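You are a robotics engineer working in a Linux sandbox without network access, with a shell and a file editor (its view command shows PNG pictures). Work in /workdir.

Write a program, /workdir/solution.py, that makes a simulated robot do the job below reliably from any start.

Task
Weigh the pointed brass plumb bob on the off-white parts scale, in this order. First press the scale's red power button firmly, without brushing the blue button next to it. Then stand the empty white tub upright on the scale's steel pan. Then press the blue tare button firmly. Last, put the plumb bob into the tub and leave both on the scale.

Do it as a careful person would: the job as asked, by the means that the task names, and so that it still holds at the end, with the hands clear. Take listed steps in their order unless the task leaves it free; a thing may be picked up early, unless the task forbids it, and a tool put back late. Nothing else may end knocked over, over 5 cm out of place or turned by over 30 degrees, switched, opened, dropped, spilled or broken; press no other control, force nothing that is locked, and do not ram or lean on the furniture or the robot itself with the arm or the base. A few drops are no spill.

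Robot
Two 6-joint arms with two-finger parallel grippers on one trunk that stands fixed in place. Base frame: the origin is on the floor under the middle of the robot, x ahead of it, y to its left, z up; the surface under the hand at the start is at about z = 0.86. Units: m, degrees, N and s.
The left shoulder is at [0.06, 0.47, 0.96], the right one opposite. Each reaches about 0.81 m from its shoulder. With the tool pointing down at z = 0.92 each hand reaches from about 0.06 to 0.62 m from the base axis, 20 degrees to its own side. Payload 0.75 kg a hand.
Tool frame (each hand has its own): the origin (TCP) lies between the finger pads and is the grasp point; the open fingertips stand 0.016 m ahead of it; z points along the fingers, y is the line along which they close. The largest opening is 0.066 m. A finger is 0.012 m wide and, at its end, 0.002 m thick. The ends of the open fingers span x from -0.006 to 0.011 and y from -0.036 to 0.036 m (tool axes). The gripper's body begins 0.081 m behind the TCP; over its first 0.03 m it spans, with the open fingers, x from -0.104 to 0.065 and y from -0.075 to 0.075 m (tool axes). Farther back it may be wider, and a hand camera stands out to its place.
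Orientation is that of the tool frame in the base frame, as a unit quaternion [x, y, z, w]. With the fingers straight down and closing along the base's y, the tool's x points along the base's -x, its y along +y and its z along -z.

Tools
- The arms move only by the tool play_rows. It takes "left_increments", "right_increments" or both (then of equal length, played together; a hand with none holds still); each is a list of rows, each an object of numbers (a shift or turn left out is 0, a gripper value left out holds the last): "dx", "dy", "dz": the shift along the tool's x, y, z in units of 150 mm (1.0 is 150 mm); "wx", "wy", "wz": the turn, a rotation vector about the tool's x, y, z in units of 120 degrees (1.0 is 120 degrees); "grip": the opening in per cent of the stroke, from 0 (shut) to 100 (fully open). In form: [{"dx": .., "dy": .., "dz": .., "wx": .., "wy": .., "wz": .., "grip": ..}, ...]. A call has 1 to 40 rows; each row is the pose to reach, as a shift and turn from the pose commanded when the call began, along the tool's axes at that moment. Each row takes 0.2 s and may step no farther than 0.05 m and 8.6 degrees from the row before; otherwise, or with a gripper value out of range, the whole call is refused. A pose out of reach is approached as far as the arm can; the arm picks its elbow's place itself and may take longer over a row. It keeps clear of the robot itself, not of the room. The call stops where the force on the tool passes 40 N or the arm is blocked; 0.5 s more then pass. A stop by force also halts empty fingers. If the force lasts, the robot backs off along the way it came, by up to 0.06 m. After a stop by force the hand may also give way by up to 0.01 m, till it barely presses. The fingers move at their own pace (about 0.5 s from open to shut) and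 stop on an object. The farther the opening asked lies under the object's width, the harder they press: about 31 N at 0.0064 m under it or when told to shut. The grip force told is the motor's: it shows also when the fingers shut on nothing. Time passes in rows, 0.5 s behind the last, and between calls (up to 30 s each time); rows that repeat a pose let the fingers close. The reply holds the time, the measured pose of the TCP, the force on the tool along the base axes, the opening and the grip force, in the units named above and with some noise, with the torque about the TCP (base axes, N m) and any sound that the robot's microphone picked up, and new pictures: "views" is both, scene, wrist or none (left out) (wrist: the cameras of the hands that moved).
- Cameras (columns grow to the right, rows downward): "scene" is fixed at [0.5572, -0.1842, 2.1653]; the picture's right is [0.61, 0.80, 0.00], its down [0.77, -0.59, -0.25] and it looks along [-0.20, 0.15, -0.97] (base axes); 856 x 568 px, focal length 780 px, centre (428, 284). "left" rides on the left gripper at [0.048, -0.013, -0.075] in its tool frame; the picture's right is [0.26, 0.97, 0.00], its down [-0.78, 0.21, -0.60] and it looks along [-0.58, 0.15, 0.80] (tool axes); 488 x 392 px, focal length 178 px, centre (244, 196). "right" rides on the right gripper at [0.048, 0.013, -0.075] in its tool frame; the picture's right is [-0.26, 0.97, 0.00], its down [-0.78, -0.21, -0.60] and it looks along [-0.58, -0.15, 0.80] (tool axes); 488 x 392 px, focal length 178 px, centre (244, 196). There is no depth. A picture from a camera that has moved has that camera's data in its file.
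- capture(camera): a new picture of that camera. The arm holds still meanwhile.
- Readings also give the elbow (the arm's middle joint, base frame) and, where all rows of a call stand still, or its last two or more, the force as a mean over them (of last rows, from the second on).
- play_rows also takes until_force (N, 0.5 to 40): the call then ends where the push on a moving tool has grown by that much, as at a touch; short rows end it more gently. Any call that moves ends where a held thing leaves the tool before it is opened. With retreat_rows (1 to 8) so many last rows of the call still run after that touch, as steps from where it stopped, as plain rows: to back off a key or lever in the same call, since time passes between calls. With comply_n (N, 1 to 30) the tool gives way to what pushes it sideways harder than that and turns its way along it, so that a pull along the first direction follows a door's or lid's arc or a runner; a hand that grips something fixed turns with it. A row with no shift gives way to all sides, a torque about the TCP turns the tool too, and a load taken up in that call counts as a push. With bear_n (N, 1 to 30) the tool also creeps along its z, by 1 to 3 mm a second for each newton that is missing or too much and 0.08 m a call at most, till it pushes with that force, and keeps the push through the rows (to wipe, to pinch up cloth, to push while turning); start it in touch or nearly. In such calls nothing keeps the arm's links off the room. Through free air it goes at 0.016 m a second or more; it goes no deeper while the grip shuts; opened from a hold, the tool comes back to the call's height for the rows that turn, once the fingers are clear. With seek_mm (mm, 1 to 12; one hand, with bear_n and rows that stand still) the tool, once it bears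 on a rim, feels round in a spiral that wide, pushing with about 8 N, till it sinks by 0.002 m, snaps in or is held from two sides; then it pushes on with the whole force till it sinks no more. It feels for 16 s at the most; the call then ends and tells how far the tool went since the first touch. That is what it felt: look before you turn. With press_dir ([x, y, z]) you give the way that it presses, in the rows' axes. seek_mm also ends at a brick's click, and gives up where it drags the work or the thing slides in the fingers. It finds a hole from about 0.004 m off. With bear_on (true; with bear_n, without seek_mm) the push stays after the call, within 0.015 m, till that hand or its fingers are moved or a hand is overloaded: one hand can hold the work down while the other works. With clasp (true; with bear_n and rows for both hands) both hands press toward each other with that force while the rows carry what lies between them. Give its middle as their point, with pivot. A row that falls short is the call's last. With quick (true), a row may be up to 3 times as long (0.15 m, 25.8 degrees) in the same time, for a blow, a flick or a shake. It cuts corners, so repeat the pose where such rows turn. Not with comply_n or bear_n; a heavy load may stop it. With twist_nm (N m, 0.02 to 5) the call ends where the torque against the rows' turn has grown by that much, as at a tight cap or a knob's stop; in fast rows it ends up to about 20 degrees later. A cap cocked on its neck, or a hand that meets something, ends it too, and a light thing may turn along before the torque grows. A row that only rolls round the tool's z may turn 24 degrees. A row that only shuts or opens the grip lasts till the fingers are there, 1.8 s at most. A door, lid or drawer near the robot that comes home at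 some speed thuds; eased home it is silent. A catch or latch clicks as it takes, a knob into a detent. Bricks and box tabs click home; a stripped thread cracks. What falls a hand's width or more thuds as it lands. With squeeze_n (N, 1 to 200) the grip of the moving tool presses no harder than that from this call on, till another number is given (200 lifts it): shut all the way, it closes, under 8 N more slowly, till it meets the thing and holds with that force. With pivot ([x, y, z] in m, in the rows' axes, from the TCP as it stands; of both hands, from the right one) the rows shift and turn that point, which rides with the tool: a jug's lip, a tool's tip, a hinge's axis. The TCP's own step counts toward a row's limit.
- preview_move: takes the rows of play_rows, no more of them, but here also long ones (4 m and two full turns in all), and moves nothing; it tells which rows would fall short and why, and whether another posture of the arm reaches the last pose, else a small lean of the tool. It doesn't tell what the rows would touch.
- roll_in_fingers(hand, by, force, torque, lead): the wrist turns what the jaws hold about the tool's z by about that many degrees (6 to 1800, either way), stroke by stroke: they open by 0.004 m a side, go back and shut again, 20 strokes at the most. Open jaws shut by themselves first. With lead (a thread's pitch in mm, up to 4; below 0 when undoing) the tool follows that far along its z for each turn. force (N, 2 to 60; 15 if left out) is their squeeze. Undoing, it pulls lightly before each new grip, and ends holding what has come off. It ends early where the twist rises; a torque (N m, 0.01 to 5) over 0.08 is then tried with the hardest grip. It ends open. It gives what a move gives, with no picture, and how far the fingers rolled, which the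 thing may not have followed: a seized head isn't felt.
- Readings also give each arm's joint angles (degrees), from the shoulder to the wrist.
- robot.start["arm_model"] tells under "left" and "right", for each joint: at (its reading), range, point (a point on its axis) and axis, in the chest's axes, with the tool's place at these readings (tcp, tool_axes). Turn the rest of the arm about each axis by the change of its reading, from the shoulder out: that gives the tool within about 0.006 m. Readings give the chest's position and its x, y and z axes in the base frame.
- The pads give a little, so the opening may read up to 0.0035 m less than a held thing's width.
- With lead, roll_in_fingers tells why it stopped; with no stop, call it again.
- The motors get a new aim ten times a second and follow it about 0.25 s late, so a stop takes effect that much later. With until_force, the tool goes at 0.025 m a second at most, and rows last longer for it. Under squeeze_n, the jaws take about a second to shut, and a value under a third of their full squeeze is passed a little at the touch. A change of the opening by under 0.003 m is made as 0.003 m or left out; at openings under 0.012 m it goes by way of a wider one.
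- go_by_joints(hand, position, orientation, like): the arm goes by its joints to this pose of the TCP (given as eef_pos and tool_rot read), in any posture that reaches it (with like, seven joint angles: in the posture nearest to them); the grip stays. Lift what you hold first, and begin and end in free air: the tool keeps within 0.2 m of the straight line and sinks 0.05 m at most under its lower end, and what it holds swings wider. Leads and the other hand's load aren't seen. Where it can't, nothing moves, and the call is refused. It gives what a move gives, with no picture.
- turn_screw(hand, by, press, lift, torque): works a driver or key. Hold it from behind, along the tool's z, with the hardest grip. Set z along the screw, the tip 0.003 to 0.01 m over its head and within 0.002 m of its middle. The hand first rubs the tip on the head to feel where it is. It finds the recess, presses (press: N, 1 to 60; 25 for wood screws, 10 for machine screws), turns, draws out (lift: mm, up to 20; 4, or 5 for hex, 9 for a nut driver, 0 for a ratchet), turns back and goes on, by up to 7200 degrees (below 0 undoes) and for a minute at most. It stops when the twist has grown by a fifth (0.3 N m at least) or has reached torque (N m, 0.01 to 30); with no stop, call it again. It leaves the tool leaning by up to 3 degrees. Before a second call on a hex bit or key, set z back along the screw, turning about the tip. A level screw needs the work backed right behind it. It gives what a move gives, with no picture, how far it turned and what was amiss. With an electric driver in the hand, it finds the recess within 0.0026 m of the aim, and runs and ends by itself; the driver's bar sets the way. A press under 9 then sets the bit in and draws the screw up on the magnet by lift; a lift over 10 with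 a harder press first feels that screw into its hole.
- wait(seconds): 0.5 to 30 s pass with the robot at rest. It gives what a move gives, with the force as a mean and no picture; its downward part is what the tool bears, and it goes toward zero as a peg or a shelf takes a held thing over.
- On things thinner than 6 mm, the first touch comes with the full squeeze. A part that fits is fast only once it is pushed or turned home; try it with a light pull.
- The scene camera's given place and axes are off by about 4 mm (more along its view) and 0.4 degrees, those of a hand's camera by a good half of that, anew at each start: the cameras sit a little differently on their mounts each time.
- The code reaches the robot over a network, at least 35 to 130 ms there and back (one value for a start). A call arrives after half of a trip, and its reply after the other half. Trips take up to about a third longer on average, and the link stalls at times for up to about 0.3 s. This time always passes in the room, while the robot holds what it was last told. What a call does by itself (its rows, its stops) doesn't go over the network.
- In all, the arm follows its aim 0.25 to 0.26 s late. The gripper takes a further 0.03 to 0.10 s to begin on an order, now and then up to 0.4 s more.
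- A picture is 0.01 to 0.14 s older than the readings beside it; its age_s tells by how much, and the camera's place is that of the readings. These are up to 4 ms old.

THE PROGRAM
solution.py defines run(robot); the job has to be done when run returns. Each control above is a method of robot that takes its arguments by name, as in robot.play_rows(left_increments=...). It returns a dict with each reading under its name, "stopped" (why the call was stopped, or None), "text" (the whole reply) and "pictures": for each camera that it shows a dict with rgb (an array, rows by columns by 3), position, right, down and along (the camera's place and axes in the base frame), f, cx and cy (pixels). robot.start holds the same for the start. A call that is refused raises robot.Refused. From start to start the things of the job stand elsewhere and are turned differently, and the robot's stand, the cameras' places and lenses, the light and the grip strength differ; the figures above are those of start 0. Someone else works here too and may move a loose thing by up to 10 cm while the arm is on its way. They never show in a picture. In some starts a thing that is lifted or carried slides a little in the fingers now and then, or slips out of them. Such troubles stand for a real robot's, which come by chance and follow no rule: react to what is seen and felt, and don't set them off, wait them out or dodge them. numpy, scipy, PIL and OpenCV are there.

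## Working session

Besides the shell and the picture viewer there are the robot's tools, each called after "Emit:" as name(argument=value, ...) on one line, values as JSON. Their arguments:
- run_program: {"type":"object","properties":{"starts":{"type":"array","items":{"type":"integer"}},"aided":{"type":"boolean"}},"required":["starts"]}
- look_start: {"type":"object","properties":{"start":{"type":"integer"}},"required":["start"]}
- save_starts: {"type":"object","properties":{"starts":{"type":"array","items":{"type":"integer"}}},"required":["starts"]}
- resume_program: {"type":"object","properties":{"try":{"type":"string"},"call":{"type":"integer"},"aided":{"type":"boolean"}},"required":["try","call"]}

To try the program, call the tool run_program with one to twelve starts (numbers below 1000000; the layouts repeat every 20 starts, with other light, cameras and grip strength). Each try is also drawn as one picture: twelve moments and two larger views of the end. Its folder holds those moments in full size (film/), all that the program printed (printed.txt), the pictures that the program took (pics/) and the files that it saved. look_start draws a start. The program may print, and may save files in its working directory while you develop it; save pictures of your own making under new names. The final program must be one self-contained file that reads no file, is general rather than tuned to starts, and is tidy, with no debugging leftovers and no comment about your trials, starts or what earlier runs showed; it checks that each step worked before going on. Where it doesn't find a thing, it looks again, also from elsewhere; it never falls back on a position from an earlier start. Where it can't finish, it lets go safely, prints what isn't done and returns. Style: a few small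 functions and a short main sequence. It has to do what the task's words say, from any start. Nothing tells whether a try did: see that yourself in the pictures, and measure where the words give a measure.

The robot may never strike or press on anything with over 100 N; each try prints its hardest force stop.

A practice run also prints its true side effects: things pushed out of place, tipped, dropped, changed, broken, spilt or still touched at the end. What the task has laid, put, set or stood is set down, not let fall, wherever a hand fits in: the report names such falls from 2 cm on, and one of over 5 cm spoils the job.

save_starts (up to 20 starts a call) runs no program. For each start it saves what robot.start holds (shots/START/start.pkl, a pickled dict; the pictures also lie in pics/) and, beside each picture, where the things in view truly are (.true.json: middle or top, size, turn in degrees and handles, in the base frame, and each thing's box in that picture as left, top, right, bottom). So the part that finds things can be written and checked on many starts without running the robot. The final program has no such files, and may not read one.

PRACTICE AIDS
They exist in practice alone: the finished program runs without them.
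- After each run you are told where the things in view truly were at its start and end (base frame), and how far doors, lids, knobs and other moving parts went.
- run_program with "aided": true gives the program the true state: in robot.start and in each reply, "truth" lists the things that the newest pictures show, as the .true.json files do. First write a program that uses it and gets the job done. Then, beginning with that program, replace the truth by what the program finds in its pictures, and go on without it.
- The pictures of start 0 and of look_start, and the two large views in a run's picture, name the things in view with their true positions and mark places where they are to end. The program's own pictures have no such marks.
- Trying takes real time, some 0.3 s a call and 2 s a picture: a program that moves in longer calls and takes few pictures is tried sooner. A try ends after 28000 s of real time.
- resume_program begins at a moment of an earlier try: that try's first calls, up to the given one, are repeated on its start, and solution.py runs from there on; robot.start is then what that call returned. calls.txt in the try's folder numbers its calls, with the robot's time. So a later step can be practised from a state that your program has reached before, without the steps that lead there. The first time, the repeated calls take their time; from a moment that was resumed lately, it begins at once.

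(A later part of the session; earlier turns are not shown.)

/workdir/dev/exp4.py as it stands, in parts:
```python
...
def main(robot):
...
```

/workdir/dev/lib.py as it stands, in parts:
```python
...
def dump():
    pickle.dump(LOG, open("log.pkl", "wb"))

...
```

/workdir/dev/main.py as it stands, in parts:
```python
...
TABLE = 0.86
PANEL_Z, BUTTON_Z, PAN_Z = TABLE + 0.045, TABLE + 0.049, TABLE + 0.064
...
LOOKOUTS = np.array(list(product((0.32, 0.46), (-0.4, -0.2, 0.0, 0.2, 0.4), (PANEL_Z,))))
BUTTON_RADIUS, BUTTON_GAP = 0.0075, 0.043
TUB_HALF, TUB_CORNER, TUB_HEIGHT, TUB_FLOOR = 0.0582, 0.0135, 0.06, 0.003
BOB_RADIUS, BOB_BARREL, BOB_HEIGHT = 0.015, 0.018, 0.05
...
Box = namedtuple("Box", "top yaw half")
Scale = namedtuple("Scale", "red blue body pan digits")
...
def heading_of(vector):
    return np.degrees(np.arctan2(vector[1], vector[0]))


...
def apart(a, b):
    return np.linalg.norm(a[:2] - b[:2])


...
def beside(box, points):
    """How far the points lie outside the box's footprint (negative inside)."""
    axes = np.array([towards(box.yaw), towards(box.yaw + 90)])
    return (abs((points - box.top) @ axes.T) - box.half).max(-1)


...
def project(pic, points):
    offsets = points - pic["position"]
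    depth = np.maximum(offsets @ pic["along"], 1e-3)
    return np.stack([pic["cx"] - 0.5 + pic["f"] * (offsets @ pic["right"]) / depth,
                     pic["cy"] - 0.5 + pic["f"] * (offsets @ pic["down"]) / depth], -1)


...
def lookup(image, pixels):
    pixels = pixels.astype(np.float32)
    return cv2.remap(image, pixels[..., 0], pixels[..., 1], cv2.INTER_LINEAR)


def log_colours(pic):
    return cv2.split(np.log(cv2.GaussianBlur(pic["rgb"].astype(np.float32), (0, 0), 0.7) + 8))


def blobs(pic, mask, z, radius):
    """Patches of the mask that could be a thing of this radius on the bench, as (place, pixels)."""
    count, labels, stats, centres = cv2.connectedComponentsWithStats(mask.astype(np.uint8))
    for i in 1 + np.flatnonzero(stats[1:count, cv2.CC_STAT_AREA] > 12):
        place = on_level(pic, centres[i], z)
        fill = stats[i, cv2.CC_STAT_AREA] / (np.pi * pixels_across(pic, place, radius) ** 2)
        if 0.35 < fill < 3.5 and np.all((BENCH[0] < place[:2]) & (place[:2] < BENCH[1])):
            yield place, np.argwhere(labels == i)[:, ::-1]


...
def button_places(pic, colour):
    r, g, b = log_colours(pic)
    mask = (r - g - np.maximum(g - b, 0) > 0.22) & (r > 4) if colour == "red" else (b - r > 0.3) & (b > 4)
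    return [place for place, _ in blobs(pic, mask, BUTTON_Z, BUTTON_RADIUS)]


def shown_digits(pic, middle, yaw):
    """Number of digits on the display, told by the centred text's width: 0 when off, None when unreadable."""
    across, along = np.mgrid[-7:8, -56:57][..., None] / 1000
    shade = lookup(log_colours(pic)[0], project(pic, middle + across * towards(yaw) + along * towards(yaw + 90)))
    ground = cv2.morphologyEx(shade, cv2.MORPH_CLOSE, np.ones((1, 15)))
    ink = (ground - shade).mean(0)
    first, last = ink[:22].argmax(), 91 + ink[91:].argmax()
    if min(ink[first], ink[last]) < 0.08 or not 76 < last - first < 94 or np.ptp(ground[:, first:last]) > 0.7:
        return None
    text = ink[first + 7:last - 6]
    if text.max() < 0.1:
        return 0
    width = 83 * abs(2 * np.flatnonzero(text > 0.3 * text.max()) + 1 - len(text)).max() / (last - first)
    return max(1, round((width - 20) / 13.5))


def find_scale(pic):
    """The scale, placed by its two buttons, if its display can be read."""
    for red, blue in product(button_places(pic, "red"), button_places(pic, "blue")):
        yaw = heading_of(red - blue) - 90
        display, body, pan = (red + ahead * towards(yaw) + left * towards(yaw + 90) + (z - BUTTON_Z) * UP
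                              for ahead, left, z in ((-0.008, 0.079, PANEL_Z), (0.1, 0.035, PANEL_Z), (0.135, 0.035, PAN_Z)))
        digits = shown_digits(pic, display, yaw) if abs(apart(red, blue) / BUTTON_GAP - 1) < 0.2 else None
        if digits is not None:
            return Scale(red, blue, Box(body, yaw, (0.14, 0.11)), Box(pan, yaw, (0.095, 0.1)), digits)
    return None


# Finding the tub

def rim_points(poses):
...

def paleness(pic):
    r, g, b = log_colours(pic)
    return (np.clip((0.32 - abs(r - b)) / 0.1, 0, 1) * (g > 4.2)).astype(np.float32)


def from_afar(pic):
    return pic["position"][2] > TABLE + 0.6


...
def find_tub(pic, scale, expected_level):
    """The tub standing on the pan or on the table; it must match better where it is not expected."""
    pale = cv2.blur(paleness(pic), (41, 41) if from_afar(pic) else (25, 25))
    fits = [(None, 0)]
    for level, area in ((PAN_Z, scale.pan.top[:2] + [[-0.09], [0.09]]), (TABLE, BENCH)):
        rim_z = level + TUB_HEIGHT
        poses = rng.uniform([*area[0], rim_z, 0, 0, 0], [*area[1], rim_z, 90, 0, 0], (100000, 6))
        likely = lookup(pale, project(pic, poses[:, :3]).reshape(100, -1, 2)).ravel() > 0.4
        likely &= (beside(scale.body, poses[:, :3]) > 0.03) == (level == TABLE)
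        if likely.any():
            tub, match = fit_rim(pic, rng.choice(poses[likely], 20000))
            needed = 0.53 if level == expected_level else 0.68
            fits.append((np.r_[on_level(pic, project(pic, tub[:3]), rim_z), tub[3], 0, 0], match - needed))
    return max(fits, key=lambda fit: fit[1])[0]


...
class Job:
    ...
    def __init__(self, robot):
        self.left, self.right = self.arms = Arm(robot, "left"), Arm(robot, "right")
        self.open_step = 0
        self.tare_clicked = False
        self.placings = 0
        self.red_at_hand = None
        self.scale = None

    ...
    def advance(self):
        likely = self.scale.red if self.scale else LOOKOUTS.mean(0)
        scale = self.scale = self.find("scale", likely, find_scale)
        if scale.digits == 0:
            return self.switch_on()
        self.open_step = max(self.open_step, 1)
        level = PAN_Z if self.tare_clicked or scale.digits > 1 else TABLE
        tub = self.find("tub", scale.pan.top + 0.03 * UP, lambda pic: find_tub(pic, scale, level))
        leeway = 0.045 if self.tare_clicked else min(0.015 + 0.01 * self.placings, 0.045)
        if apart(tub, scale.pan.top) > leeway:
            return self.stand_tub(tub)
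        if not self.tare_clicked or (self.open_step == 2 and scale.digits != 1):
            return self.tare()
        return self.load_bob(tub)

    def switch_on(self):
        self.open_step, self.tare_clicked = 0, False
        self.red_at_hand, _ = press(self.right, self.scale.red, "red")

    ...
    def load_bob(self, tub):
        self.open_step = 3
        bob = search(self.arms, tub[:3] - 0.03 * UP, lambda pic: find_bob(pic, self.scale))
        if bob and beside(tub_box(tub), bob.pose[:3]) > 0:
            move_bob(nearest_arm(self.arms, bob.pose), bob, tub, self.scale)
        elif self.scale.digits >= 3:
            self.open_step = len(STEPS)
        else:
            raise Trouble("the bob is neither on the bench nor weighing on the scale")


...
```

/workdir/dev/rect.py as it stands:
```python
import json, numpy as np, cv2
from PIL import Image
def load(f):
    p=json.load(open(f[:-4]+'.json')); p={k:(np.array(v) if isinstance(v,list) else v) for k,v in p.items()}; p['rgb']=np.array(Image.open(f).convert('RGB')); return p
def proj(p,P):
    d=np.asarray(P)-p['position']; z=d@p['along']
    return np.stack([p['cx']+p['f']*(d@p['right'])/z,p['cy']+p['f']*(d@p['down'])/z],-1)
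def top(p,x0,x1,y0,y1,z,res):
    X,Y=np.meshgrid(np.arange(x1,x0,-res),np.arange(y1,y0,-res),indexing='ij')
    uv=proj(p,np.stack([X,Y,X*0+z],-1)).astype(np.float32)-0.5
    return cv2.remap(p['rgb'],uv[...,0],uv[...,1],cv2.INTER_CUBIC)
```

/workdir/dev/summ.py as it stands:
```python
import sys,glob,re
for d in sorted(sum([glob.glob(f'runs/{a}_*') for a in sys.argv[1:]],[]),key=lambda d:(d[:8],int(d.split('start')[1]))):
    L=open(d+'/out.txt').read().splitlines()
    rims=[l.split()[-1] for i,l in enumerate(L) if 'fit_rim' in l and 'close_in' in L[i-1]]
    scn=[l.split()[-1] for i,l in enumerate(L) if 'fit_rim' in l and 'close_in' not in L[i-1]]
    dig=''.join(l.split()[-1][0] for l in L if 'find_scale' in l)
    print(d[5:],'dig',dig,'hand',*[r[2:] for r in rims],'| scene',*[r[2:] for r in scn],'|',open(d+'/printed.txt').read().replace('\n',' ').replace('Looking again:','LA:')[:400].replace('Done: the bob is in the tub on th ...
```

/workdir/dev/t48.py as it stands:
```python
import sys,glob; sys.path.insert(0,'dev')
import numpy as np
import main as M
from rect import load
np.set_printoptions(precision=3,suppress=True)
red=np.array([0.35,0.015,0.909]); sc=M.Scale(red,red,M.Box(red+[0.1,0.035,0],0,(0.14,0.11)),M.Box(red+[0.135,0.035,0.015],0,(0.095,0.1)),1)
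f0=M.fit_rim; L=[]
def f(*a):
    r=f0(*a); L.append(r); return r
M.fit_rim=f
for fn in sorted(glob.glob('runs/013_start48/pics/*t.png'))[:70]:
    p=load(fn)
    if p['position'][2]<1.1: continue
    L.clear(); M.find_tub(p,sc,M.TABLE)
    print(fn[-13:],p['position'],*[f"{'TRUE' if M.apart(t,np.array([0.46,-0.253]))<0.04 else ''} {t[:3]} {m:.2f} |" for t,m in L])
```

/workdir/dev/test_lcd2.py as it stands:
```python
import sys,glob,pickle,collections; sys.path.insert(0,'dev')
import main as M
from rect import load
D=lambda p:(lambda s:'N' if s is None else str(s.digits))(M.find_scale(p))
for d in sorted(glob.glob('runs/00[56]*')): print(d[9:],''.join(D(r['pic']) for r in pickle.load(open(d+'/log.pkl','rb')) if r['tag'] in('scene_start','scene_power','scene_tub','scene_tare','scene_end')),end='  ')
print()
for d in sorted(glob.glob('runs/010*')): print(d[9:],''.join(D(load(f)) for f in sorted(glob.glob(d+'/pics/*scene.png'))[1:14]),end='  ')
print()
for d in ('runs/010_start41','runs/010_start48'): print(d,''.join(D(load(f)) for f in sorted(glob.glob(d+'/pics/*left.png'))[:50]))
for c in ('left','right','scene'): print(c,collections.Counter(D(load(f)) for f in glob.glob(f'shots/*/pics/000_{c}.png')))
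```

```bash
cd /workdir && cat > dev/cast.py <<'E'
import sys,glob,json,pickle; sys.path.insert(0,'dev')
import numpy as np
import main as M
from rect import load
np.set_printoptions(precision=2,suppress=True,linewidth=200)
def tubcol(p,pose):
    r,g,b=M.log_colours(p)
    px=M.project(p,M.rim_points(pose[None]))[0]; c=px.mean(0)
    q=np.array([c+(px-c)*k for k in (0.2,0.4,0.6,0.8)])
    G=M.lookup(g,q); ok=G>4.3
    if ok.mean()<0.5: return None
    return np.median(M.lookup(r-b,q)[ok]),np.median(M.lookup(g-b,q)[ok]),np.median(G[ok])
def cands(p):
    r,g,b=M.log_colours(p)
    X,Y=np.mgrid[0.24:0.6:0.005,-0.6:0.6:0.005]; q=M.project(p,np.dstack([X,Y,0*X+M.TABLE]))
    G=M.lookup(g,q); ok=G>4.3; d=M.lookup(r-b,q)[ok]
    a=(r-b)[g>4.3]
    return [*np.percentile(d,[5,15,50,75,90]),*np.percentile(a,[5,15,50,75])]
D=[]
for f in sorted(glob.glob('shots/*/pics/000_*.png')):
    s=f.split('/')[1]; T={}
    for j in glob.glob(f'shots/{s}/pics/*.true.json'):
        for t in json.load(open(j))['things']: T[t['name']]=t
    if 'weighing tub' not in T or 'left' in f: continue
    t=T['weighing tub']; p=load(f); c=tubcol(p,np.r_[np.array(t['centre'])+[0,0,.03],t['yaw'],0,0])
    if c: D.append((f[-9:-4]+s,c,cands(p)))
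for g,n,p,sc,pose in pickle.load(open('dev/tubset.pkl','rb')):
    if g.startswith(('near','over','scene')):
        c=tubcol(p,pose)
        if c: D.append((g+n,c,cands(p)))
p=load('runs/013_start48/pics/073_right.png'); D.append(('right48',tubcol(p,np.array([.46,-.253,.92,70,0,0])),cands(p)))
pickle.dump(D,open('dev/cast.pkl','wb'))
for grp in ('right','scene','near','over'):
    A=np.array([[*c,*k] for n,c,k in D if n.startswith(grp)])
    print(grp,len(A),'tub r-b pct',np.percentile(A[:,0],[0,5,25,50,75,95,100]))
    for i,n in enumerate('b5 b15 b50 b75 b90 a5 a15 a50 a75'.split()): d=A[:,3+i]-A[:,0]; print('   ',n,np.percentile(d,[0,5,50,95,100]),round(d.std(),3))
print(D[-1])
E
python3 dev/cast.py
```

```text
right 76 tub r-b pct [-0.07 -0.02  0.06  0.1   0.13  0.21  0.28]
    b5 [-0.2  -0.19 -0.1  -0.05 -0.02] 0.043
    b15 [-0.13 -0.12 -0.06 -0.01  0.01] 0.034
    b50 [0.2  0.22 0.26 0.29 0.3 ] 0.022
    b75 [0.27 0.29 0.31 0.33 0.34] 0.013
    b90 [0.32 0.33 0.35 0.37 0.38] 0.014
    a5 [-0.19 -0.19 -0.12 -0.07 -0.06] 0.033
    a15 [-0.13 -0.1  -0.06 -0.02  0.01] 0.028
    a50 [0.16 0.17 0.24 0.29 0.31] 0.041
    a75 [0.28 0.29 0.32 0.34 0.36] 0.017
scene 125 tub r-b pct [-0.05 -0.    0.04  0.08  0.11  0.17  0.21]
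    b5 [-0.21 -0.15 -0.08 -0.06 -0.04] 0.027
    b15 [-0.2  -0.09 -0.04 -0.01  0.  ] 0.028
    b50 [-0.01  0.08  0.26  0.29  0.3 ] 0.061
    b75 [0.25 0.28 0.31 0.33 0.35] 0.016
    b90 [0.3  0.32 0.34 0.36 0.4 ] 0.014
    a5 [-0.21 -0.13 -0.11 -0.08 -0.05] 0.018
    a15 [-0.11 -0.1  -0.07 -0.04 -0.03] 0.019
    a50 [-0.04 -0.03  0.11  0.24  0.27] 0.091
    a75 [0.25 0.27 0.29 0.31 0.33] 0.014
near 26 tub r-b pct [0.05 0.05 0.08 0.12 0.17 0.22 0.22]
    b5 [-0.17 -0.13 -0.07 -0.02 -0.02] 0.041
    b15 [-0.1  -0.08 -0.02  0.01  0.01] 0.031
    b50 [0.02 0.03 0.23 0.28 0.3 ] 0.097
    b75 [0.12 0.16 0.29 0.33 0.33] 0.048
    b90 [0.27 0.29 0.35 0.4  0.4 ] 0.038
    a5 [-0.17 -0.14 -0.11 -0.03 -0.02] 0.037
    a15 [-0.08 -0.07 -0.03  0.    0.03] 0.024
    a50 [0.08 0.09 0.19 0.28 0.3 ] 0.068
    a75 [0.24 0.27 0.29 0.33 0.33] 0.02
over 30 tub r-b pct [-0.04  0.    0.08  0.11  0.14  0.18  0.19]
    b5 [-0.18 -0.14 -0.09 -0.04 -0.01] 0.035
    b15 [-0.09 -0.07 -0.03 -0.    0.06] 0.027
    b50 [0.05 0.06 0.17 0.27 0.3 ] 0.076
    b75 [0.25 0.26 0.28 0.33 0.41] 0.032
    b90 [0.28 0.29 0.42 0.88 0.99] 0.206
    a5 [-0.19 -0.16 -0.09 -0.07 -0.06] 0.029
    a15 [-0.15 -0.11 -0.04 -0.02 -0.02] 0.028
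    a50 [-0.01 -0.01  0.06  0.15  0.16] 0.048
    a75 [0.11 0.14 0.21 0.31 0.31] 0.057
('right48', (np.float32(0.28339896), np.float32(0.15641065), np.float32(5.2181063)), [np.float64(0.26560259610414505), np.float64(0.289194318652153), np.float64(0.5729531943798065), np.float64(0.6084073036909103), np.float64(0.6334858059883117), np.float64(0.22717618942260742), np.float64(0.29663610458374023), np.float64(0.5688800811767578), np.float64(0.6192307472229004)])
```

```bash
cd /workdir && python3 - <<'E'
s=open('dev/main.py').read()
s=s.replace('''def paleness(pic):
    r, g, b = log_colours(pic)
    return (np.clip((0.32 - abs(r - b)) / 0.1, 0, 1) * (g > 4.2)).astype(np.float32)
''','''def paleness(pic):
    """How white each pixel is, measured against the picture's own colour cast."""
    r, g, b = log_colours(pic)
    bright = g > np.percentile(g, 90) - 1.15
    warmth = r - b - np.percentile((r - b)[bright], 15)
    return (np.clip((0.28 - abs(warmth)) / 0.1, 0, 1) * bright).astype(np.float32)
''')
s=s.replace("needed = 0.53 if level == expected_level else 0.68","needed = 0.53 if level == expected_level and from_afar(pic) else 0.66")
open('dev/main.py','w').write(s)
E
python3 dev/tubeval.py main; python3 dev/t48.py | head -40
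```

```text
main
  near140       missed 0/13 true 0.73 0.78 0.80 0.81 med 0.85 false 0.54 0.53 0.47 0.46 start16
  near70        missed 0/13 true 0.65 0.69 0.69 0.72 med 0.74 false 0.61 0.54 0.51 0.49 start9
  over          missed 0/30 true 0.48 0.51 0.52 0.53 med 0.60 false 0.50 0.49 0.48 0.47 start53/105
  scene_pan     missed 0/21 true 0.61 0.68 0.69 0.69 med 0.81 false 0.53 0.51 0.49 0.49 start9
  scene_table   missed 0/24 true 0.58 0.76 0.77 0.77 med 0.83 false 0.46 0.45 0.43 0.43 start49
  survey_left   missed 18/20 true 0.47 0.53 med 0.50 false 0.69 0.49 0.46 0.46 shot114
  survey_pan    missed 4/6 true 0.59 0.62 med 0.60 false 0.48 0.47 0.47 0.44 start56/061
  survey_right  missed 0/20 true 0.63 0.71 0.72 0.72 med 0.80 false 0.51 0.49 0.48 0.48 shot110
/000_left.png [0.234 0.06  1.181]  [0.39  0.077 0.976] 0.44 |  [0.258 0.041 0.921] 0.34 |
000_right.png [ 0.261 -0.162  1.181]  [0.398 0.033 0.975] 0.34 | TRUE [ 0.471 -0.253  0.918] 0.87 |
010_right.png [ 0.323 -0.075  1.161]  [0.585 0.01  0.984] 0.41 |  [0.689 0.56  0.915] 0.25 |
/035_left.png [0.299 0.08  1.172]  [0.423 0.078 0.982] 0.45 |  [ 0.707 -0.437  0.92 ] 0.48 |
042_right.png [ 0.27  -0.063  1.167]  [0.414 0.001 0.997] 0.50 |  [0.697 0.557 0.914] 0.23 |
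/067_left.png [0.298 0.081 1.171]  [0.421 0.077 0.988] 0.47 |  [ 0.673 -0.398  0.928] 0.48 |
073_right.png [ 0.391 -0.398  1.182] TRUE [ 0.461 -0.255  0.913] 0.86 |
/079_left.png [0.257 0.404 1.179]  [0.506 0.051 0.986] 0.33 |  [0.679 0.501 0.922] 0.26 |
/081_left.png [0.382 0.398 1.186]  [0.453 0.168 0.981] 0.33 |  [0.708 0.486 0.923] 0.24 |
087_right.png [ 0.257 -0.405  1.179]  [ 0.48  -0.042  0.973] 0.39 |  [ 0.651 -0.482  0.914] 0.57 |
/093_left.png [0.396 0.227 1.18 ]  [0.426 0.119 0.984] 0.44 |  [0.651 0.088 0.918] 0.23 |
100_right.png [ 0.269 -0.065  1.168]  [0.419 0.003 0.992] 0.49 |  [0.622 0.474 0.919] 0.24 |
/123_left.png [0.3   0.082 1.171]  [0.422 0.08  0.984] 0.46 |  [ 0.697 -0.419  0.927] 0.51 |
/125_left.png [0.256 0.401 1.177]  [0.527 0.082 0.982] 0.35 |  [0.303 0.112 0.921] 0.43 |
131_right.png [ 0.391 -0.399  1.182] TRUE [ 0.462 -0.254  0.912] 0.86 |
133_right.png [ 0.361 -0.096  1.152]  [0.591 0.005 0.977] 0.43 |  [0.689 0.523 0.912] 0.31 |
136_right.png [ 0.403 -0.221  1.171]  [ 0.398 -0.045  0.976] 0.38 | TRUE [ 0.465 -0.257  0.921] 0.90 |
138_right.png [ 0.264 -0.072  1.182]  [0.421 0.001 0.985] 0.50 |  [0.626 0.512 0.917] 0.27 |
/161_left.png [0.297 0.082 1.172]  [0.421 0.078 0.985] 0.46 |  [ 0.701 -0.431  0.925] 0.51 |
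167_right.png [ 0.263 -0.242  1.178]  [ 0.574 -0.022  0.975] 0.40 | TRUE [ 0.469 -0.247  0.919] 0.75 |
169_right.png [ 0.268 -0.064  1.172]  [0.431 0.005 0.975] 0.49 |  [0.619 0.5   0.923] 0.29 |
/193_left.png [0.302 0.081 1.171]  [0.423 0.08  0.984] 0.45 |  [ 0.717 -0.424  0.92 ] 0.52 |
/195_left.png [0.254 0.403 1.177]  [0.528 0.078 0.979] 0.34 |  [0.705 0.503 0.918] 0.30 |
201_right.png [ 0.398 -0.227  1.18 ]  [ 0.393 -0.049  0.985] 0.34 | TRUE [ 0.466 -0.254  0.919] 0.92 |
203_right.png [ 0.268 -0.067  1.173]  [0.431 0.002 0.973] 0.50 |  [0.621 0.502 0.919] 0.23 |
/227_left.png [0.299 0.079 1.171]  [0.422 0.077 0.985] 0.44 |  [ 0.701 -0.431  0.924] 0.50 |
232_right.png [ 0.399 -0.226  1.181]  [ 0.421 -0.047  0.98 ] 0.35 | TRUE [ 0.465 -0.254  0.92 ] 0.92 |
235_right.png [ 0.254 -0.405  1.179]  [ 0.471 -0.043  0.973] 0.42 |  [ 0.619 -0.446  0.922] 0.54 |
/240_left.png [0.393 0.397 1.181]  [0.474 0.158 0.988] 0.34 |  [0.703 0.488 0.922] 0.23 |
/242_left.png [0.396 0.227 1.18 ]  [0.496 0.115 0.972] 0.47 |  [0.657 0.083 0.917] 0.30 |
248_right.png [ 0.362 -0.094  1.15 ]  [ 0.489 -0.004  0.972] 0.41 |  [0.681 0.486 0.912] 0.30 |
/253_left.png [0.258 0.405 1.178]  [0.534 0.084 0.981] 0.36 |  [0.69  0.508 0.919] 0.23 |
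258_right.png [ 0.391 -0.398  1.181] TRUE [ 0.462 -0.256  0.915] 0.87 |
/264_left.png [0.263 0.241 1.178]  [0.401 0.122 0.968] 0.47 |  [ 0.681 -0.442  0.922] 0.63 |
269_right.png [ 0.263 -0.241  1.179]  [ 0.424 -0.047  0.996] 0.47 | TRUE [ 0.469 -0.25   0.919] 0.76 |
271_right.png [ 0.27  -0.064  1.173]  [0.418 0.003 0.99 ] 0.49 |  [0.682 0.561 0.921] 0.23 |
/279_left.png [0.299 0.081 1.171]  [0.423 0.079 0.982] 0.45 |  [ 0.718 -0.44   0.918] 0.50 |
284_right.png [ 0.271 -0.065  1.167]  [0.423 0.003 0.979] 0.50 |  [0.617 0.481 0.924] 0.26 |
/307_left.png [0.302 0.083 1.172]  [0.424 0.081 0.981] 0.44 |  [ 0.706 -0.42   0.925] 0.50 |
312_right.png [ 0.397 -0.227  1.183]  [ 0.411 -0.053  0.987] 0.37 | TRUE [ 0.466 -0.253  0.92 ] 0.91 |
```

```bash
cd /workdir && python3 - <<'E'
s=open('dev/main.py').read()
def rep(a,b):
    global s
    assert s.count(a)==1,(s.count(a),a)
    s=s.replace(a,b)
rep('''    if text.max() < 0.1:
        return 0
''','''    if text.max() < 0.1:
        return None if np.median(ground) > GLARE else 0
''')
a=s.index('def find_scale'); b=s.index('# Finding the tub')
s=s[:a]+'''def find_scale(pic):
    """The scale, placed by its two buttons on their pale panel."""
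    for red, blue in product(button_places(pic, "red"), button_places(pic, "blue")):
        between = project(pic, np.array([[(red + blue) / 2]]))
        if abs(apart(red, blue) / BUTTON_GAP - 1) < 0.2 and lookup(paleness(pic), between) > 0.5:
            yaw = heading_of(red - blue) - 90
            display, body, pan = red + Rot.from_euler("Z", yaw, degrees=True).apply(DISPLAY_BODY_PAN)
            return Scale(red, blue, Box(body, yaw, BODY_HALF), Box(pan, yaw, PAN_HALF), shown_digits(pic, display, yaw))
    return None


'''+s[b:]
rep('''BUTTON_RADIUS, BUTTON_GAP = 0.0075, 0.043
''','''GLARE = np.log(245)

BUTTON_RADIUS, BUTTON_GAP = 0.0075, 0.043
DISPLAY_BODY_PAN = np.array([[-0.008, 0.079, -0.004], [0.1, 0.035, -0.004], [0.135, 0.035, 0.015]])  # from red button
BODY_HALF, PAN_HALF = (0.14, 0.11), (0.095, 0.1)
''')
# move paleness to the picture helpers
a=s.index('def paleness'); b=s.index('def from_afar'); pal=s[a:b]; s=s[:a]+s[b:]
rep('def blobs(',pal+'def blobs(')
rep('''        likely &= (beside(scale.body, poses[:, :3]) > 0.03) == (level == TABLE)
''','''        likely &= (beside(scale.body, poses[:, :3]) > 0.03) == (level == TABLE)
        likely &= apart(poses, pic["position"]) < 1.3 * (pic["position"][2] - rim_z)
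''')
rep("return np.linalg.norm(a[:2] - b[:2])","return np.linalg.norm(a[..., :2] - b[..., :2], axis=-1)")
rep('''        self.tare_clicked = False
        self.placings''','''        self.power_clicked = self.tare_clicked = False
        self.placings''')
rep('''        if scale.digits == 0:
            return''','''        if scale.digits == 0 or (scale.digits is None and not self.power_clicked):
            return''')
rep("level = PAN_Z if self.tare_clicked or scale.digits > 1 else TABLE","level = PAN_Z if self.placings else TABLE")
rep("scale.digits != 1)","scale.digits not in (1, None))")
rep('self.red_at_hand, _ = press','self.red_at_hand, self.power_clicked = press')
rep('''        elif self.scale.digits >= 3:
''','''        elif self.scale.digits == 3 or (bob and self.scale.digits is None):
''')
rep("return max(1, round((width - 20) / 13.5))","return int(np.clip(round((width - 20) / 13.5), 1, 3))")
open('dev/main.py','w').write(s)
E
python3 dev/test_lcd2.py; cat dev/main.py dev/wrap.py > solution.py
```

```text
start16 None1213  start0 0121  start10 00000  start13 01  start14 01213  start2 01213  start3 01213  start4 0121  start5 01213  start6 00000  start7 01213  start8 01213  start9 01213  
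start40 01122111333  start41 0112221111111  start43 0112211111133  start44 01122111333  start45 0112211111133  start46 01122111333  start47 01122111333  start48 NNNNNNNNNNNNN  start49 01122111333  start50 0111122111333  start53 0111122111333  start56 0112222222222  
runs/010_start41 NoneN2NNNN1NNNN1NN1NNNNNoneNoneN3N
runs/010_start48 0N0N1N1N1N1N1N1N1N1N1N1N1N1N1N1N1N1N1N1N1N1N1N1N1N
left Counter({'0': 63, 'N': 13, 'None': 4})
right Counter({'None': 53, 'N': 21, '0': 6})
scene Counter({'None': 43, '0': 37})
```

Emit:
run_program(starts=[48,200,201,209,216,217])

```text
start 48: the program ran to its end; ended at 312 s after 195 calls; force stops 0; side effects: none; picture: runs/014_start48/film.png
truly, at the start (base frame, m): scale power button middle [0.35, 0.015, 0.908], slid to -0.0 (shut 0.0, open 0.003); weighing tub middle [0.46, -0.253, 0.89], turned 70.0 degrees; scale top [0.485, 0.05, 0.924], turned -90.0 degrees; scale tare button middle [0.35, -0.028, 0.908], slid to -0.0 (shut 0.0, open 0.003); plumb bob middle [0.448, 0.3, 0.885], turned -172.0 degrees; scale pan middle [0.485, 0.05, 0.921], slid to -0.0 (shut -0.002, open 0.01); parts scale middle [0.45, 0.05, 0.882], turned -90.0 degrees; pine offcut middle [0.67, -0.17, 0.879], turned -88.0 degrees; subfloor sample middle [0.67, -0.28, 0.879], turned -90.0 degrees
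truly, at the end (base frame, m): scale power button middle [0.35, 0.015, 0.908], slid to -0.0 (shut 0.0, open 0.003); weighing tub middle [0.477, 0.052, 0.953], turned 99.0 degrees; scale top [0.485, 0.05, 0.924], turned -90.0 degrees; scale tare button middle [0.35, -0.028, 0.908], slid to -0.0 (shut 0.0, open 0.003); plumb bob middle [0.48, 0.047, 0.952], turned 113.0 degrees
truly, parts that move: scale power button slides from 0 (shut) to 3 (open) mm: -0 at the start, -0 to 3 on the way, -0 at the end; scale tare button slides from 0 (shut) to 3 (open) mm: -0 at the start, -0 to 3 on the way, -0 at the end; scale pan slides from -2 (shut) to 10 (open) mm: -0 at the start, -0 to 1.9 on the way, 0.4 at the end; green screw gun bit turns from 0 (shut) to 360 (open) degrees: -0 at the start, -0 to -0 on the way, -0 at the end; right cleat screw slides from 0 (shut) to 20 (open) mm: 0 at the start, 0 to 0 on the way, 0 at the end
Looking again: the bob is not where it was seen
Done: the bob is in the tub on the tared scale.

start 200: the program ran to its end; ended at 139 s after 97 calls; force stops 0; side effects: none; picture: runs/014_start200/film.png
truly, at the start (base frame, m): scale power button middle [0.3, 0.015, 0.908], slid to -0.0 (shut 0.0, open 0.003); weighing tub middle [0.404, -0.182, 0.89], turned -68.0 degrees; scale top [0.435, 0.05, 0.924], turned -90.0 degrees; scale tare button middle [0.3, -0.028, 0.908], slid to -0.0 (shut 0.0, open 0.003); plumb bob middle [0.359, 0.209, 0.885], turned -180.0 degrees; scale pan middle [0.435, 0.05, 0.921], slid to -0.0 (shut -0.002, open 0.01); parts scale middle [0.4, 0.05, 0.882], turned -90.0 degrees; pine offcut middle [0.62, -0.17, 0.879], turned -88.0 degrees
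truly, at the end (base frame, m): scale power button middle [0.3, 0.015, 0.908], slid to -0.0 (shut 0.0, open 0.003); weighing tub middle [0.427, 0.051, 0.953], turned -91.0 degrees; scale top [0.435, 0.05, 0.924], turned -90.0 degrees; scale tare button middle [0.3, -0.028, 0.908], slid to -0.0 (shut 0.0, open 0.003); plumb bob middle [0.435, 0.049, 0.952], turned 140.0 degrees; tags bin middle [0.61, -0.63, 0.88], turned 0.0 degrees
truly, parts that move: scale power button slides from 0 (shut) to 3 (open) mm: -0 at the start, -0 to 3 on the way, -0 at the end; scale tare button slides from 0 (shut) to 3 (open) mm: -0 at the start, -0 to 3 on the way, -0 at the end; scale pan slides from -2 (shut) to 10 (open) mm: -0 at the start, -0 to 1.7 on the way, 0.4 at the end
Done: the bob is in the tub on the tared scale.

start 201: the program ran to its end; ended at 129 s after 87 calls; force stops 0; side effects: none; picture: runs/014_start201/film.png
truly, at the start (base frame, m): scale power button middle [0.3, 0.065, 0.908], slid to -0.0 (shut 0.0, open 0.003); weighing tub middle [0.324, -0.197, 0.89], turned -167.0 degrees; scale top [0.435, 0.1, 0.924], turned -90.0 degrees; scale tare button middle [0.3, 0.022, 0.908], slid to -0.0 (shut 0.0, open 0.003); plumb bob middle [0.382, 0.297, 0.885], turned -139.0 degrees; scale pan middle [0.435, 0.1, 0.921], slid to -0.0 (shut -0.002, open 0.01); parts scale middle [0.4, 0.1, 0.882], turned -90.0 degrees; pine offcut middle [0.62, -0.12, 0.879], turned -88.0 degrees; filled panel middle [0.665, 0.11, 0.869], turned -90.0 degrees; subfloor sample middle [0.62, -0.23, 0.879], turned -90.0 degrees
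truly, at the end (base frame, m): scale power button middle [0.3, 0.065, 0.908], slid to -0.0 (shut 0.0, open 0.003); weighing tub middle [0.427, 0.099, 0.953], turned -165.0 degrees; scale top [0.435, 0.1, 0.924], turned -90.0 degrees; scale tare button middle [0.3, 0.022, 0.908], slid to -0.0 (shut 0.0, open 0.003); plumb bob middle [0.426, 0.099, 0.952], turned 143.0 degrees; tags bin middle [0.61, -0.58, 0.88], turned 0.0 degrees
truly, parts that move: scale power button slides from 0 (shut) to 3 (open) mm: -0 at the start, -0 to 3 on the way, -0 at the end; scale tare button slides from 0 (shut) to 3 (open) mm: -0 at the start, -0 to 3 on the way, -0 at the end; scale pan slides from -2 (shut) to 10 (open) mm: -0 at the start, -0 to 1.5 on the way, 0.4 at the end
Done: the bob is in the tub on the tared scale.

start 209: the program ran to its end; ended at 148 s after 108 calls; force stops 0; side effects: none; picture: runs/014_start209/film.png
truly, at the start (base frame, m): scale power button middle [0.4, -0.035, 0.908], slid to -0.0 (shut 0.0, open 0.003); weighing tub middle [0.414, -0.352, 0.89], turned -4.0 degrees; scale top [0.535, 0.0, 0.924], turned -90.0 degrees; scale tare button middle [0.4, -0.078, 0.908], slid to -0.0 (shut 0.0, open 0.003); plumb bob middle [0.556, 0.283, 0.885], turned -159.0 degrees; parts scale middle [0.5, 0.0, 0.882], turned -90.0 degrees; scale pan middle [0.535, 0.0, 0.921], slid to -0.0 (shut -0.002, open 0.01)
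truly, at the end (base frame, m): scale power button middle [0.4, -0.035, 0.908], slid to -0.0 (shut 0.0, open 0.003); weighing tub middle [0.525, -0.003, 0.953], turned 29.0 degrees; scale top [0.535, 0.0, 0.924], turned -90.0 degrees; scale tare button middle [0.4, -0.078, 0.908], slid to -0.0 (shut 0.0, open 0.003); plumb bob middle [0.524, -0.008, 0.952], turned 142.0 degrees
truly, parts that move: scale power button slides from 0 (shut) to 3 (open) mm: -0 at the start, -0 to 3 on the way, -0 at the end; scale tare button slides from 0 (shut) to 3 (open) mm: -0 at the start, -0 to 3 on the way, -0 at the end; scale pan slides from -2 (shut) to 10 (open) mm: -0 at the start, -0 to 2 on the way, 0.4 at the end; right cleat screw slides from 0 (shut) to 20 (open) mm: 0 at the start, 0 to 0 on the way, 0 at the end; pack d release button turns from 0 (shut) to 12 (open) degrees: -0 at the start, -0 to -0 on the way, -0 at the end; green screw gun bit turns from 0 (shut) to 360 (open) degrees: -0 at the start, -0 to -0 on the way, -0 at the end; cordless drill bit turns from 0 (shut) to 360 (open) degrees: 0 at the start, 0 to 0 on the way, 0 at the end; green screw gun trigger slides from 0 (shut) to 9 (open) mm: -0 at the start, -0 to -0 on the way, -0 at the end
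Looking again: the tub is not where it was seen
Done: the bob is in the tub on the tared scale.

start 216: the program ran to its end; ended at 137 s after 94 calls; force stops 0; side effects: none; picture: runs/014_start216/film.png
truly, at the start (base frame, m): scale power button middle [0.25, 0.115, 0.908], slid to -0.0 (shut 0.0, open 0.003); weighing tub middle [0.36, -0.143, 0.89], turned -16.0 degrees; scale top [0.385, 0.15, 0.924], turned -90.0 degrees; scale tare button middle [0.25, 0.072, 0.908], slid to -0.0 (shut 0.0, open 0.003); plumb bob middle [0.239, 0.314, 0.885], turned 93.0 degrees; scale pan middle [0.385, 0.15, 0.921], slid to -0.0 (shut -0.002, open 0.01); parts scale middle [0.35, 0.15, 0.882], turned -90.0 degrees; pine offcut middle [0.57, -0.07, 0.879], turned -88.0 degrees; filled panel middle [0.615, 0.16, 0.869], turned -90.0 degrees; subfloor sample middle [0.57, -0.18, 0.879], turned -90.0 degrees; marked drawer front middle [0.55, 0.53, 0.869], turned -88.0 degrees
truly, at the end (base frame, m): scale power button middle [0.25, 0.115, 0.908], slid to -0.0 (shut 0.0, open 0.003); weighing tub middle [0.374, 0.15, 0.953], turned -67.0 degrees; scale top [0.385, 0.15, 0.924], turned -90.0 degrees; scale tare button middle [0.25, 0.072, 0.908], slid to -0.0 (shut 0.0, open 0.003); plumb bob middle [0.379, 0.152, 0.952], turned 40.0 degrees; index card middle [0.53, -0.7, 0.861], turned -90.0 degrees; marked drawer front middle [0.55, 0.53, 0.869], turned -88.0 degrees; tags bin middle [0.56, -0.53, 0.88], turned 0.0 degrees
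truly, parts that move: scale power button slides from 0 (shut) to 3 (open) mm: -0 at the start, -0 to 3 on the way, -0 at the end; scale tare button slides from 0 (shut) to 3 (open) mm: -0 at the start, -0 to 3 on the way, -0 at the end; scale pan slides from -2 (shut) to 10 (open) mm: -0 at the start, -0 to 1 on the way, 0.4 at the end
Done: the bob is in the tub on the tared scale.

start 217: the program ran to its end; ended at 211 s after 145 calls; force stops 0; side effects: none; picture: runs/014_start217/film.png
truly, at the start (base frame, m): scale power button middle [0.25, 0.015, 0.908], slid to -0.0 (shut 0.0, open 0.003); weighing tub middle [0.36, -0.172, 0.89], turned -141.0 degrees; scale top [0.385, 0.05, 0.924], turned -90.0 degrees; scale tare button middle [0.25, -0.028, 0.908], slid to -0.0 (shut 0.0, open 0.003); plumb bob middle [0.304, 0.197, 0.885], turned -56.0 degrees; scale pan middle [0.385, 0.05, 0.921], slid to -0.0 (shut -0.002, open 0.01); parts scale middle [0.35, 0.05, 0.882], turned -90.0 degrees; pine offcut middle [0.57, -0.17, 0.879], turned -88.0 degrees; subfloor sample middle [0.57, -0.28, 0.879], turned -90.0 degrees; filled panel middle [0.615, 0.06, 0.869], turned -90.0 degrees; brass bar pull middle [0.58, -0.412, 0.869], turned 0.0 degrees
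truly, at the end (base frame, m): scale power button middle [0.25, 0.015, 0.908], slid to -0.0 (shut 0.0, open 0.003); weighing tub middle [0.378, 0.045, 0.953], turned -178.0 degrees; scale top [0.385, 0.05, 0.924], turned -90.0 degrees; scale tare button middle [0.25, -0.028, 0.908], slid to -0.0 (shut 0.0, open 0.003); plumb bob middle [0.38, 0.04, 0.952], turned -72.0 degrees; tags bin middle [0.56, -0.63, 0.88], turned 0.0 degrees; brass bar pull middle [0.58, -0.504, 0.869], turned -1.0 degrees; brass bar pull middle [0.58, -0.458, 0.869], turned 0.0 degrees; pulls bin middle [0.58, -0.46, 0.887], turned 0.0 degrees
truly, parts that move: scale power button slides from 0 (shut) to 3 (open) mm: -0 at the start, -0 to 3 on the way, -0 at the end; scale tare button slides from 0 (shut) to 3 (open) mm: -0 at the start, -0 to 3 on the way, -0 at the end; scale pan slides from -2 (shut) to 10 (open) mm: -0 at the start, -0 to 1.8 on the way, 0.4 at the end
Looking again: the looks at the tub do not agree
Looking again: stopped in row 5 (left hand): the held thing left the tool; the commanded pose is now the measured one
Done: the bob is in the tub on the tared scale.
```

```bash
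cd /workdir && python3 dev/summ.py 014; grep -v "button_places" runs/014_start217/out.txt | sed -n '62,175p' | cut -c1-190
```

```text
014_start48 dig NNNNNNNNNNNNNNNNNN hand 86 75 65 65 | scene 13 32 14 33 48 52 48 36 28 86 08 32 08 32 87 34 13 32 13 32 87 34 13 32 14 33 87 32 09 33 10 32 88 35 | LA: the bob is not where it was seen DONE 
014_start200 dig 01213 hand 90 78 70 61 59 | scene 43 82 85 44 85 43 86 43 | DONE 
014_start201 dig 01213 hand 89 73 58 56 | scene 38 82 81 34 81 32 83 34 | DONE 
014_start209 dig 011213 hand 90 81 68 90 78 71 59 64 | scene 34 88 33 71 75 41 75 40 76 41 | LA: the tub is not where it was seen DONE 
014_start216 dig 01213 hand 84 77 61 65 66 | scene 35 85 73 22 73 28 73 22 | DONE 
014_start217 dig 0121113 hand 76 65 59 65 49 57 52 54 54 58 56 | scene 43 82 85 39 85 35 85 38 85 37 86 35 | LA: the looks at the tub do not agree LA: stopped in row 5 (left hand): the held thing left the tool; the commanded pose is now the measured one DONE 
99.9 l go<close_in<move_bob 3 [0.3033 0.1948 0.9211] err [ 0.9 -1.1  2.3] w 0.05 F [3.6, -1.3, 6.0] 
  best_bob Bob(pose=array([ 0.3049,  0.1868,  0.8685, -3.7095, -1.8288, -1.0848]), lying=False)
101.5 l go<close_in<move_bob 2 [0.3025 0.1913 0.8892] err [-1.4 -0.9  0.5] w 0.05 F [2.4, -0.7, 6.5] 
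  best_bob Bob(pose=array([ 0.3053,  0.1891,  0.8705,  4.6856, -1.8849,  0.0303]), lying=False)
102.9 l go<settle<take 2 [0.3056 0.188  0.8666] err [-0.1  1.  -0.3] w 0.05 F [3.2, -1.5, 6.9] 
104.5 l take<move_bob<load_bob 1 [0.3049 0.1873 0.8659]  w 0.029 F [0.1, 2.0, 6.7] 
106.7 l go<rise<move_bob 8 [0.3047 0.1883 1.0055] err [ -0.2   0.9 -18.5] w 0.029 F [0.2, 0.3, -11.4] 
107.5 l go<rise<move_bob 1 [0.304  0.1889 1.023 ] err [-0.9  1.5 -1. ] w 0.029 F [0.7, 0.2, -9.2] 
109.3 l go<close_in<move_bob 6 [0.3755 0.052  1.0514] err [ 1.3  3.3 15.9] w 0.029 F [-14.5, 17.1, -12.7] 
110.1 l go<close_in<move_bob 1 [0.3748 0.0469 1.0388] err [ 0.7 -1.7  3.2] w 0.029 F [-11.3, 12.5, -8.6] 
  fit_rim [ 0.3792  0.0396  0.9892 92.2979 -1.2085  0.4618] 0.65
111.5 l go<close_in<move_bob 1 [0.3777 0.0428 1.0387] err [-0.9  0.6 -2. ] w 0.029 F [-16.2, 19.7, -13.3] 
  fit_rim [ 0.3881  0.0385  0.9767 93.4427 -3.6845  2.2718] 0.49
113.0 l go<close_in<move_bob 1 [0.3831 0.0378 1.0278] err [-2.7 -1.1 -0.5] w 0.029 F [-16.8, 18.2, -11.2] 
  fit_rim [ 0.3782  0.0401  0.9887 91.1659 -1.1882 -0.9892] 0.57
114.4 l go<close_in<move_bob 1 [0.384  0.0389 1.028 ] err [  4.9  -3.9 -12.2] w 0.029 F [3.8, -5.7, -2.9] 
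115.2 l go<close_in<move_bob 1 [0.3802 0.0409 1.035 ] err [ 1.1 -1.8 -5.2] w 0.029 F [18.7, -21.0, 5.2] 
  fit_rim [ 0.3869  0.0381  0.9763 93.2188 -3.0592  1.1575] 0.52
118.2 l go<lower<park 9 [0.3028 0.189  1.0428] err [-2.1  1.6  7.8] w 0.029 F [10.1, -12.1, 4.8] 
119.0 l go<lower<park 1 [0.3044 0.1891 1.0411] err [-0.5  1.8  6.1] w 0.029 F [6.0, -3.5, 3.5] 
121.8 l go<lower<park 11 [0.3057 0.1858 0.8881] err [ 0.9 -1.5  5.2] w 0.0287 F [2.3, -2.0, 5.2] 
122.6 l go<lower<park 1 [0.3049 0.1866 0.8823] err [ 0.  -0.8 -0.6] w 0.0287 F [-0.6, -0.6, 1.1] 
125.7 l bear<lower<park 12 [0.304  0.1873 0.8734]  w 0.0287 F [3.3, -2.8, 5.3] 
128.8 l bear<lower<park 12 [0.3043 0.1868 0.866 ]  w 0.0287 F [2.4, -1.4, 8.1] 
131.8 l bear<lower<park 12 [0.3045 0.1868 0.866 ]  w 0.0287 F [-0.5, -1.3, 3.4] 
133.9 l release<park<park 1 [0.3045 0.1868 0.866 ]  w 0.0395 F [-0.3, -0.7, 0.6] 
136.5 l go<rise<park 10 [0.3044 0.1871 1.0358] err [ -0.1   0.3 -14.2] w 0.0395 F [0.2, 0.9, -9.4] 
139.6 l go<ready<park 12 [0.3172 0.4679 1.0847] err [-2.8 -2.2  4.7] w 0.0395 F [-10.4, -0.7, -10.4] 
141.6 l go<park<park 7 [0.2476 0.6578 1.08  ] err [-2.4 -2.3  0. ] w 0.0395 F [-6.8, -7.9, -8.6] 
  find_scale red [0.2437 0.0133 0.909 ] pan [0.3786 0.0485 0.924 ] yaw 0.1 digits 1
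  fit_rim [ 0.374   0.0441  0.9779  2.7443 -0.9105 -1.006 ] 0.85
  fit_rim [ 0.5244 -0.4314  0.922  90.5567 -0.1765 -0.2315] 0.38
  best_bob Bob(pose=array([ 0.2939,  0.1943,  0.8692, -5.4672,  1.2229,  2.0274]), lying=False)
  clearest_way (np.float64(-69.71403825890278), 18)
146.2 l go<ready<move_bob 7 [0.3195 0.4757 1.0801] err [-0.5  5.6  0.1] w 0.0497 F [-10.9, 0.3, -8.7] 
149.0 l go<close_in<move_bob 11 [0.2843 0.2334 0.991 ] err [3.6 3.4 1.8] w 0.0497 F [1.9, -0.3, 5.5] 
  best_bob Bob(pose=array([  0.3042,   0.1806,   0.8656, -15.7845,  -4.5598,  -1.7324]), lying=False)
151.1 l go<close_in<move_bob 3 [0.2977 0.1929 0.9185] err [-0.8 -3.1 -0.6] w 0.0497 F [2.0, -1.9, 7.2] 
  best_bob Bob(pose=array([ 0.3038,  0.1877,  0.8688, -9.1378, -2.8698, -0.2883]), lying=False)
152.5 l go<close_in<move_bob 1 [0.3002 0.1906 0.8884] err [-1.6 -2.4 -0.5] w 0.0497 F [0.8, -2.6, 6.7] 
  best_bob Bob(pose=array([ 0.3042,  0.1894,  0.8696,  0.9495, -2.1244, -0.0357]), lying=False)
154.1 l go<settle<take 2 [0.3072 0.1895 0.8644] err [ 2.2  2.2 -1.6] w 0.0497 F [-0.1, 0.4, 6.6] 
154.9 l go<settle<take 1 [0.3069 0.1897 0.8644] err [ 1.9  2.3 -1.6] w 0.049 F [-0.3, 3.9, 1.3] 
155.7 l go<settle<take 1 [0.3021 0.1889 0.8641] err [-2.8  1.6 -1.8] w 0.0497 F [-5.4, 6.8, -1.0] 
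156.5 l go<settle<take 1 [0.3015 0.1879 0.8641] err [-3.5  0.5 -1.8] w 0.0497 F [-5.0, 6.7, 0.0] 
157.3 l go<settle<take 1 [0.3026 0.187  0.8649] err [-2.4 -0.3 -1. ] w 0.0497 F [-5.9, 3.3, -1.1] 
158.8 l take<move_bob<load_bob 1 [0.3054 0.186  0.8655]  w 0.0283 F [-6.3, 5.8, 0.1] 
EXC left [0.3041 0.1871 0.9425] 0.0 Trouble('stopped in row 5 (left hand): the held thing left the tool; the commanded pose is now the measured one')
162.7 l go<rise<park 6 [0.3032 0.1882 1.0395] err [ -0.9   1.2 -10.5] w 0.0 F [0.3, 0.8, -9.8] 
165.5 l go<ready<park 11 [0.3195 0.4669 1.0835] err [-0.5 -3.2  3.5] w 0.0 F [-10.8, -1.3, -11.4] 
167.5 l go<park<park 7 [0.2479 0.6603 1.0819] err [-2.1  0.2  1.9] w 0.0 F [-7.5, -7.7, -10.7] 
  find_scale red [0.2437 0.0133 0.909 ] pan [0.3787 0.0483 0.924 ] yaw 0.0 digits 1
  fit_rim [ 0.374   0.0442  0.9782  2.7005 -0.7214 -0.1347] 0.85
  fit_rim [ 0.5244 -0.4278  0.9269 90.3915 -0.3702  0.4136] 0.37
  best_bob Bob(pose=array([ 0.2916,  0.196 ,  0.8693, -7.7787, -0.7953,  1.4454]), lying=False)
  clearest_way (np.float64(-69.82573819038447), 18)
172.1 l go<ready<move_bob 7 [0.3198 0.4768 1.0801] err [-0.2  6.7  0.1] w 0.05 F [-11.2, 1.2, -8.5] 
174.9 l go<close_in<move_bob 11 [0.2824 0.2309 0.99  ] err [ 4.  -0.7  0.8] w 0.05 F [0.8, 0.7, 6.4] 
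  best_bob Bob(pose=array([  0.3012,   0.1833,   0.8664, -12.7921,  -4.4527,  -1.8541]), lying=False)
176.9 l go<close_in<move_bob 3 [0.2957 0.198  0.9214] err [ 0.1 -0.7  1.6] w 0.05 F [3.1, -1.1, 6.9] 
  best_bob Bob(pose=array([ 0.3011,  0.1896,  0.8693,  0.1107, -2.0867, -0.9104]), lying=False)
178.5 l go<close_in<move_bob 2 [0.2985 0.1914 0.8894] err [-0.7 -3.5 -0.1] w 0.05 F [1.2, -1.7, 6.3] 
  best_bob Bob(pose=array([ 0.3015,  0.1921,  0.8703, -3.4649, -2.528 , -1.1145]), lying=False)
179.9 l go<settle<take 2 [0.3022 0.1904 0.8652] err [-0.1  0.4 -1.4] w 0.05 F [2.9, -2.6, 6.7] 
180.9 l take<move_bob<load_bob 1 [0.3023 0.1907 0.8647]  w 0.0283 F [-0.4, -0.6, 7.1] 
183.2 l go<rise<move_bob 8 [0.3013 0.1928 1.0071] err [ -1.    2.1 -16.9] w 0.0283 F [-1.4, 0.2, -11.5] 
184.0 l go<rise<move_bob 1 [0.3035 0.1914 1.0235] err [ 1.2  0.7 -0.5] w 0.0283 F [0.5, 1.4, -11.3] 
185.8 l go<close_in<move_bob 6 [0.3749 0.0505 1.0493] err [ 0.7  1.8 13.8] w 0.0283 F [-13.9, 17.8, -12.2] 
186.7 l go<close_in<move_bob 1 [0.3736 0.0462 1.0389] err [-0.6 -2.5  3.3] w 0.0283 F [-12.2, 13.4, -8.9] 
  fit_rim [0.3802 0.0398 0.9847 3.9164 2.0678 0.4889] 0.54
188.1 l go<close_in<move_bob 1 [0.3774 0.0453 1.0339] err [-2.1 -0.1 -2.5] w 0.0283 F [-16.7, 19.0, -13.1] 
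  fit_rim [ 0.3875  0.0387  0.9759  2.8245 -2.3626  1.6042] 0.54
189.6 l go<close_in<move_bob 1 [0.3849 0.0404 1.027 ] err [-1.   0.1 -0.5] w 0.0283 F [-17.4, 18.4, -12.3] 
  fit_rim [ 0.3785  0.0402  0.9895  2.6962 -2.278  -0.7326] 0.58
191.0 l go<close_in<move_bob 1 [0.3828 0.0422 1.035 ] err [ 3.9  0.3 -6. ] w 0.0283 F [-12.0, 14.7, -12.3] 
  fit_rim [ 0.3788  0.0399  0.9893  2.6395 -1.2414 -0.3056] 0.56
192.4 l go<lower<move_bob 1 [0.3787 0.0348 1.0422] err [-0.7  1.7  7.1] w 0.0283 F [-17.1, 20.5, -13.8] 
194.5 l go<lower<move_bob 7 [0.3811 0.0319 0.953 ] err [ 1.7 -1.3  4.2] w 0.0283 F [4.7, -3.9, 4.6] 
197.5 l bear<lower<move_bob 12 [0.3806 0.0307 0.9326]  w 0.0283 F [4.8, -4.9, 8.1] 
200.5 l bear<lower<move_bob 12 [0.3805 0.0306 0.9322]  w 0.0283 F [-1.4, 1.8, 6.2] 
201.5 l release<move_bob<load_bob 1 [0.38   0.0301 0.9323]  w 0.0392 F [-3.9, 4.9, 2.0] 
203.3 l go<rise<park 6 [0.378  0.0302 1.0459] err [-2.   0.1 -4.1] w 0.0395 F [-17.1, 19.7, -11.8] 
206.5 l go<ready<park 13 [0.326  0.4673 1.0759] err [ 6.  -2.8 -4.1] w 0.0395 F [11.5, -0.8, 4.9] 
208.6 l go<park<park 7 [0.2424 0.6577 1.0811] err [-7.6 -2.4  1.1] w 0.0395 F [-7.3, -9.4, -9.6] 
  find_scale red [0.2437 0.0133 0.909 ] pan [0.3786 0.0485 0.924 ] yaw 0.1 digits 3
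  fit_rim [ 0.3708  0.0439  0.9782  2.6832 -0.4724 -0.2996] 0.86
  fit_rim [ 0.5247 -0.43    0.9234 -0.1257 -0.8683  0.3561] 0.35
  best_bob Bob(pose=array([  0.3714,   0.0368,   0.9307, -11.4196,  -6.8864,   2.6994]), lying=False)
```

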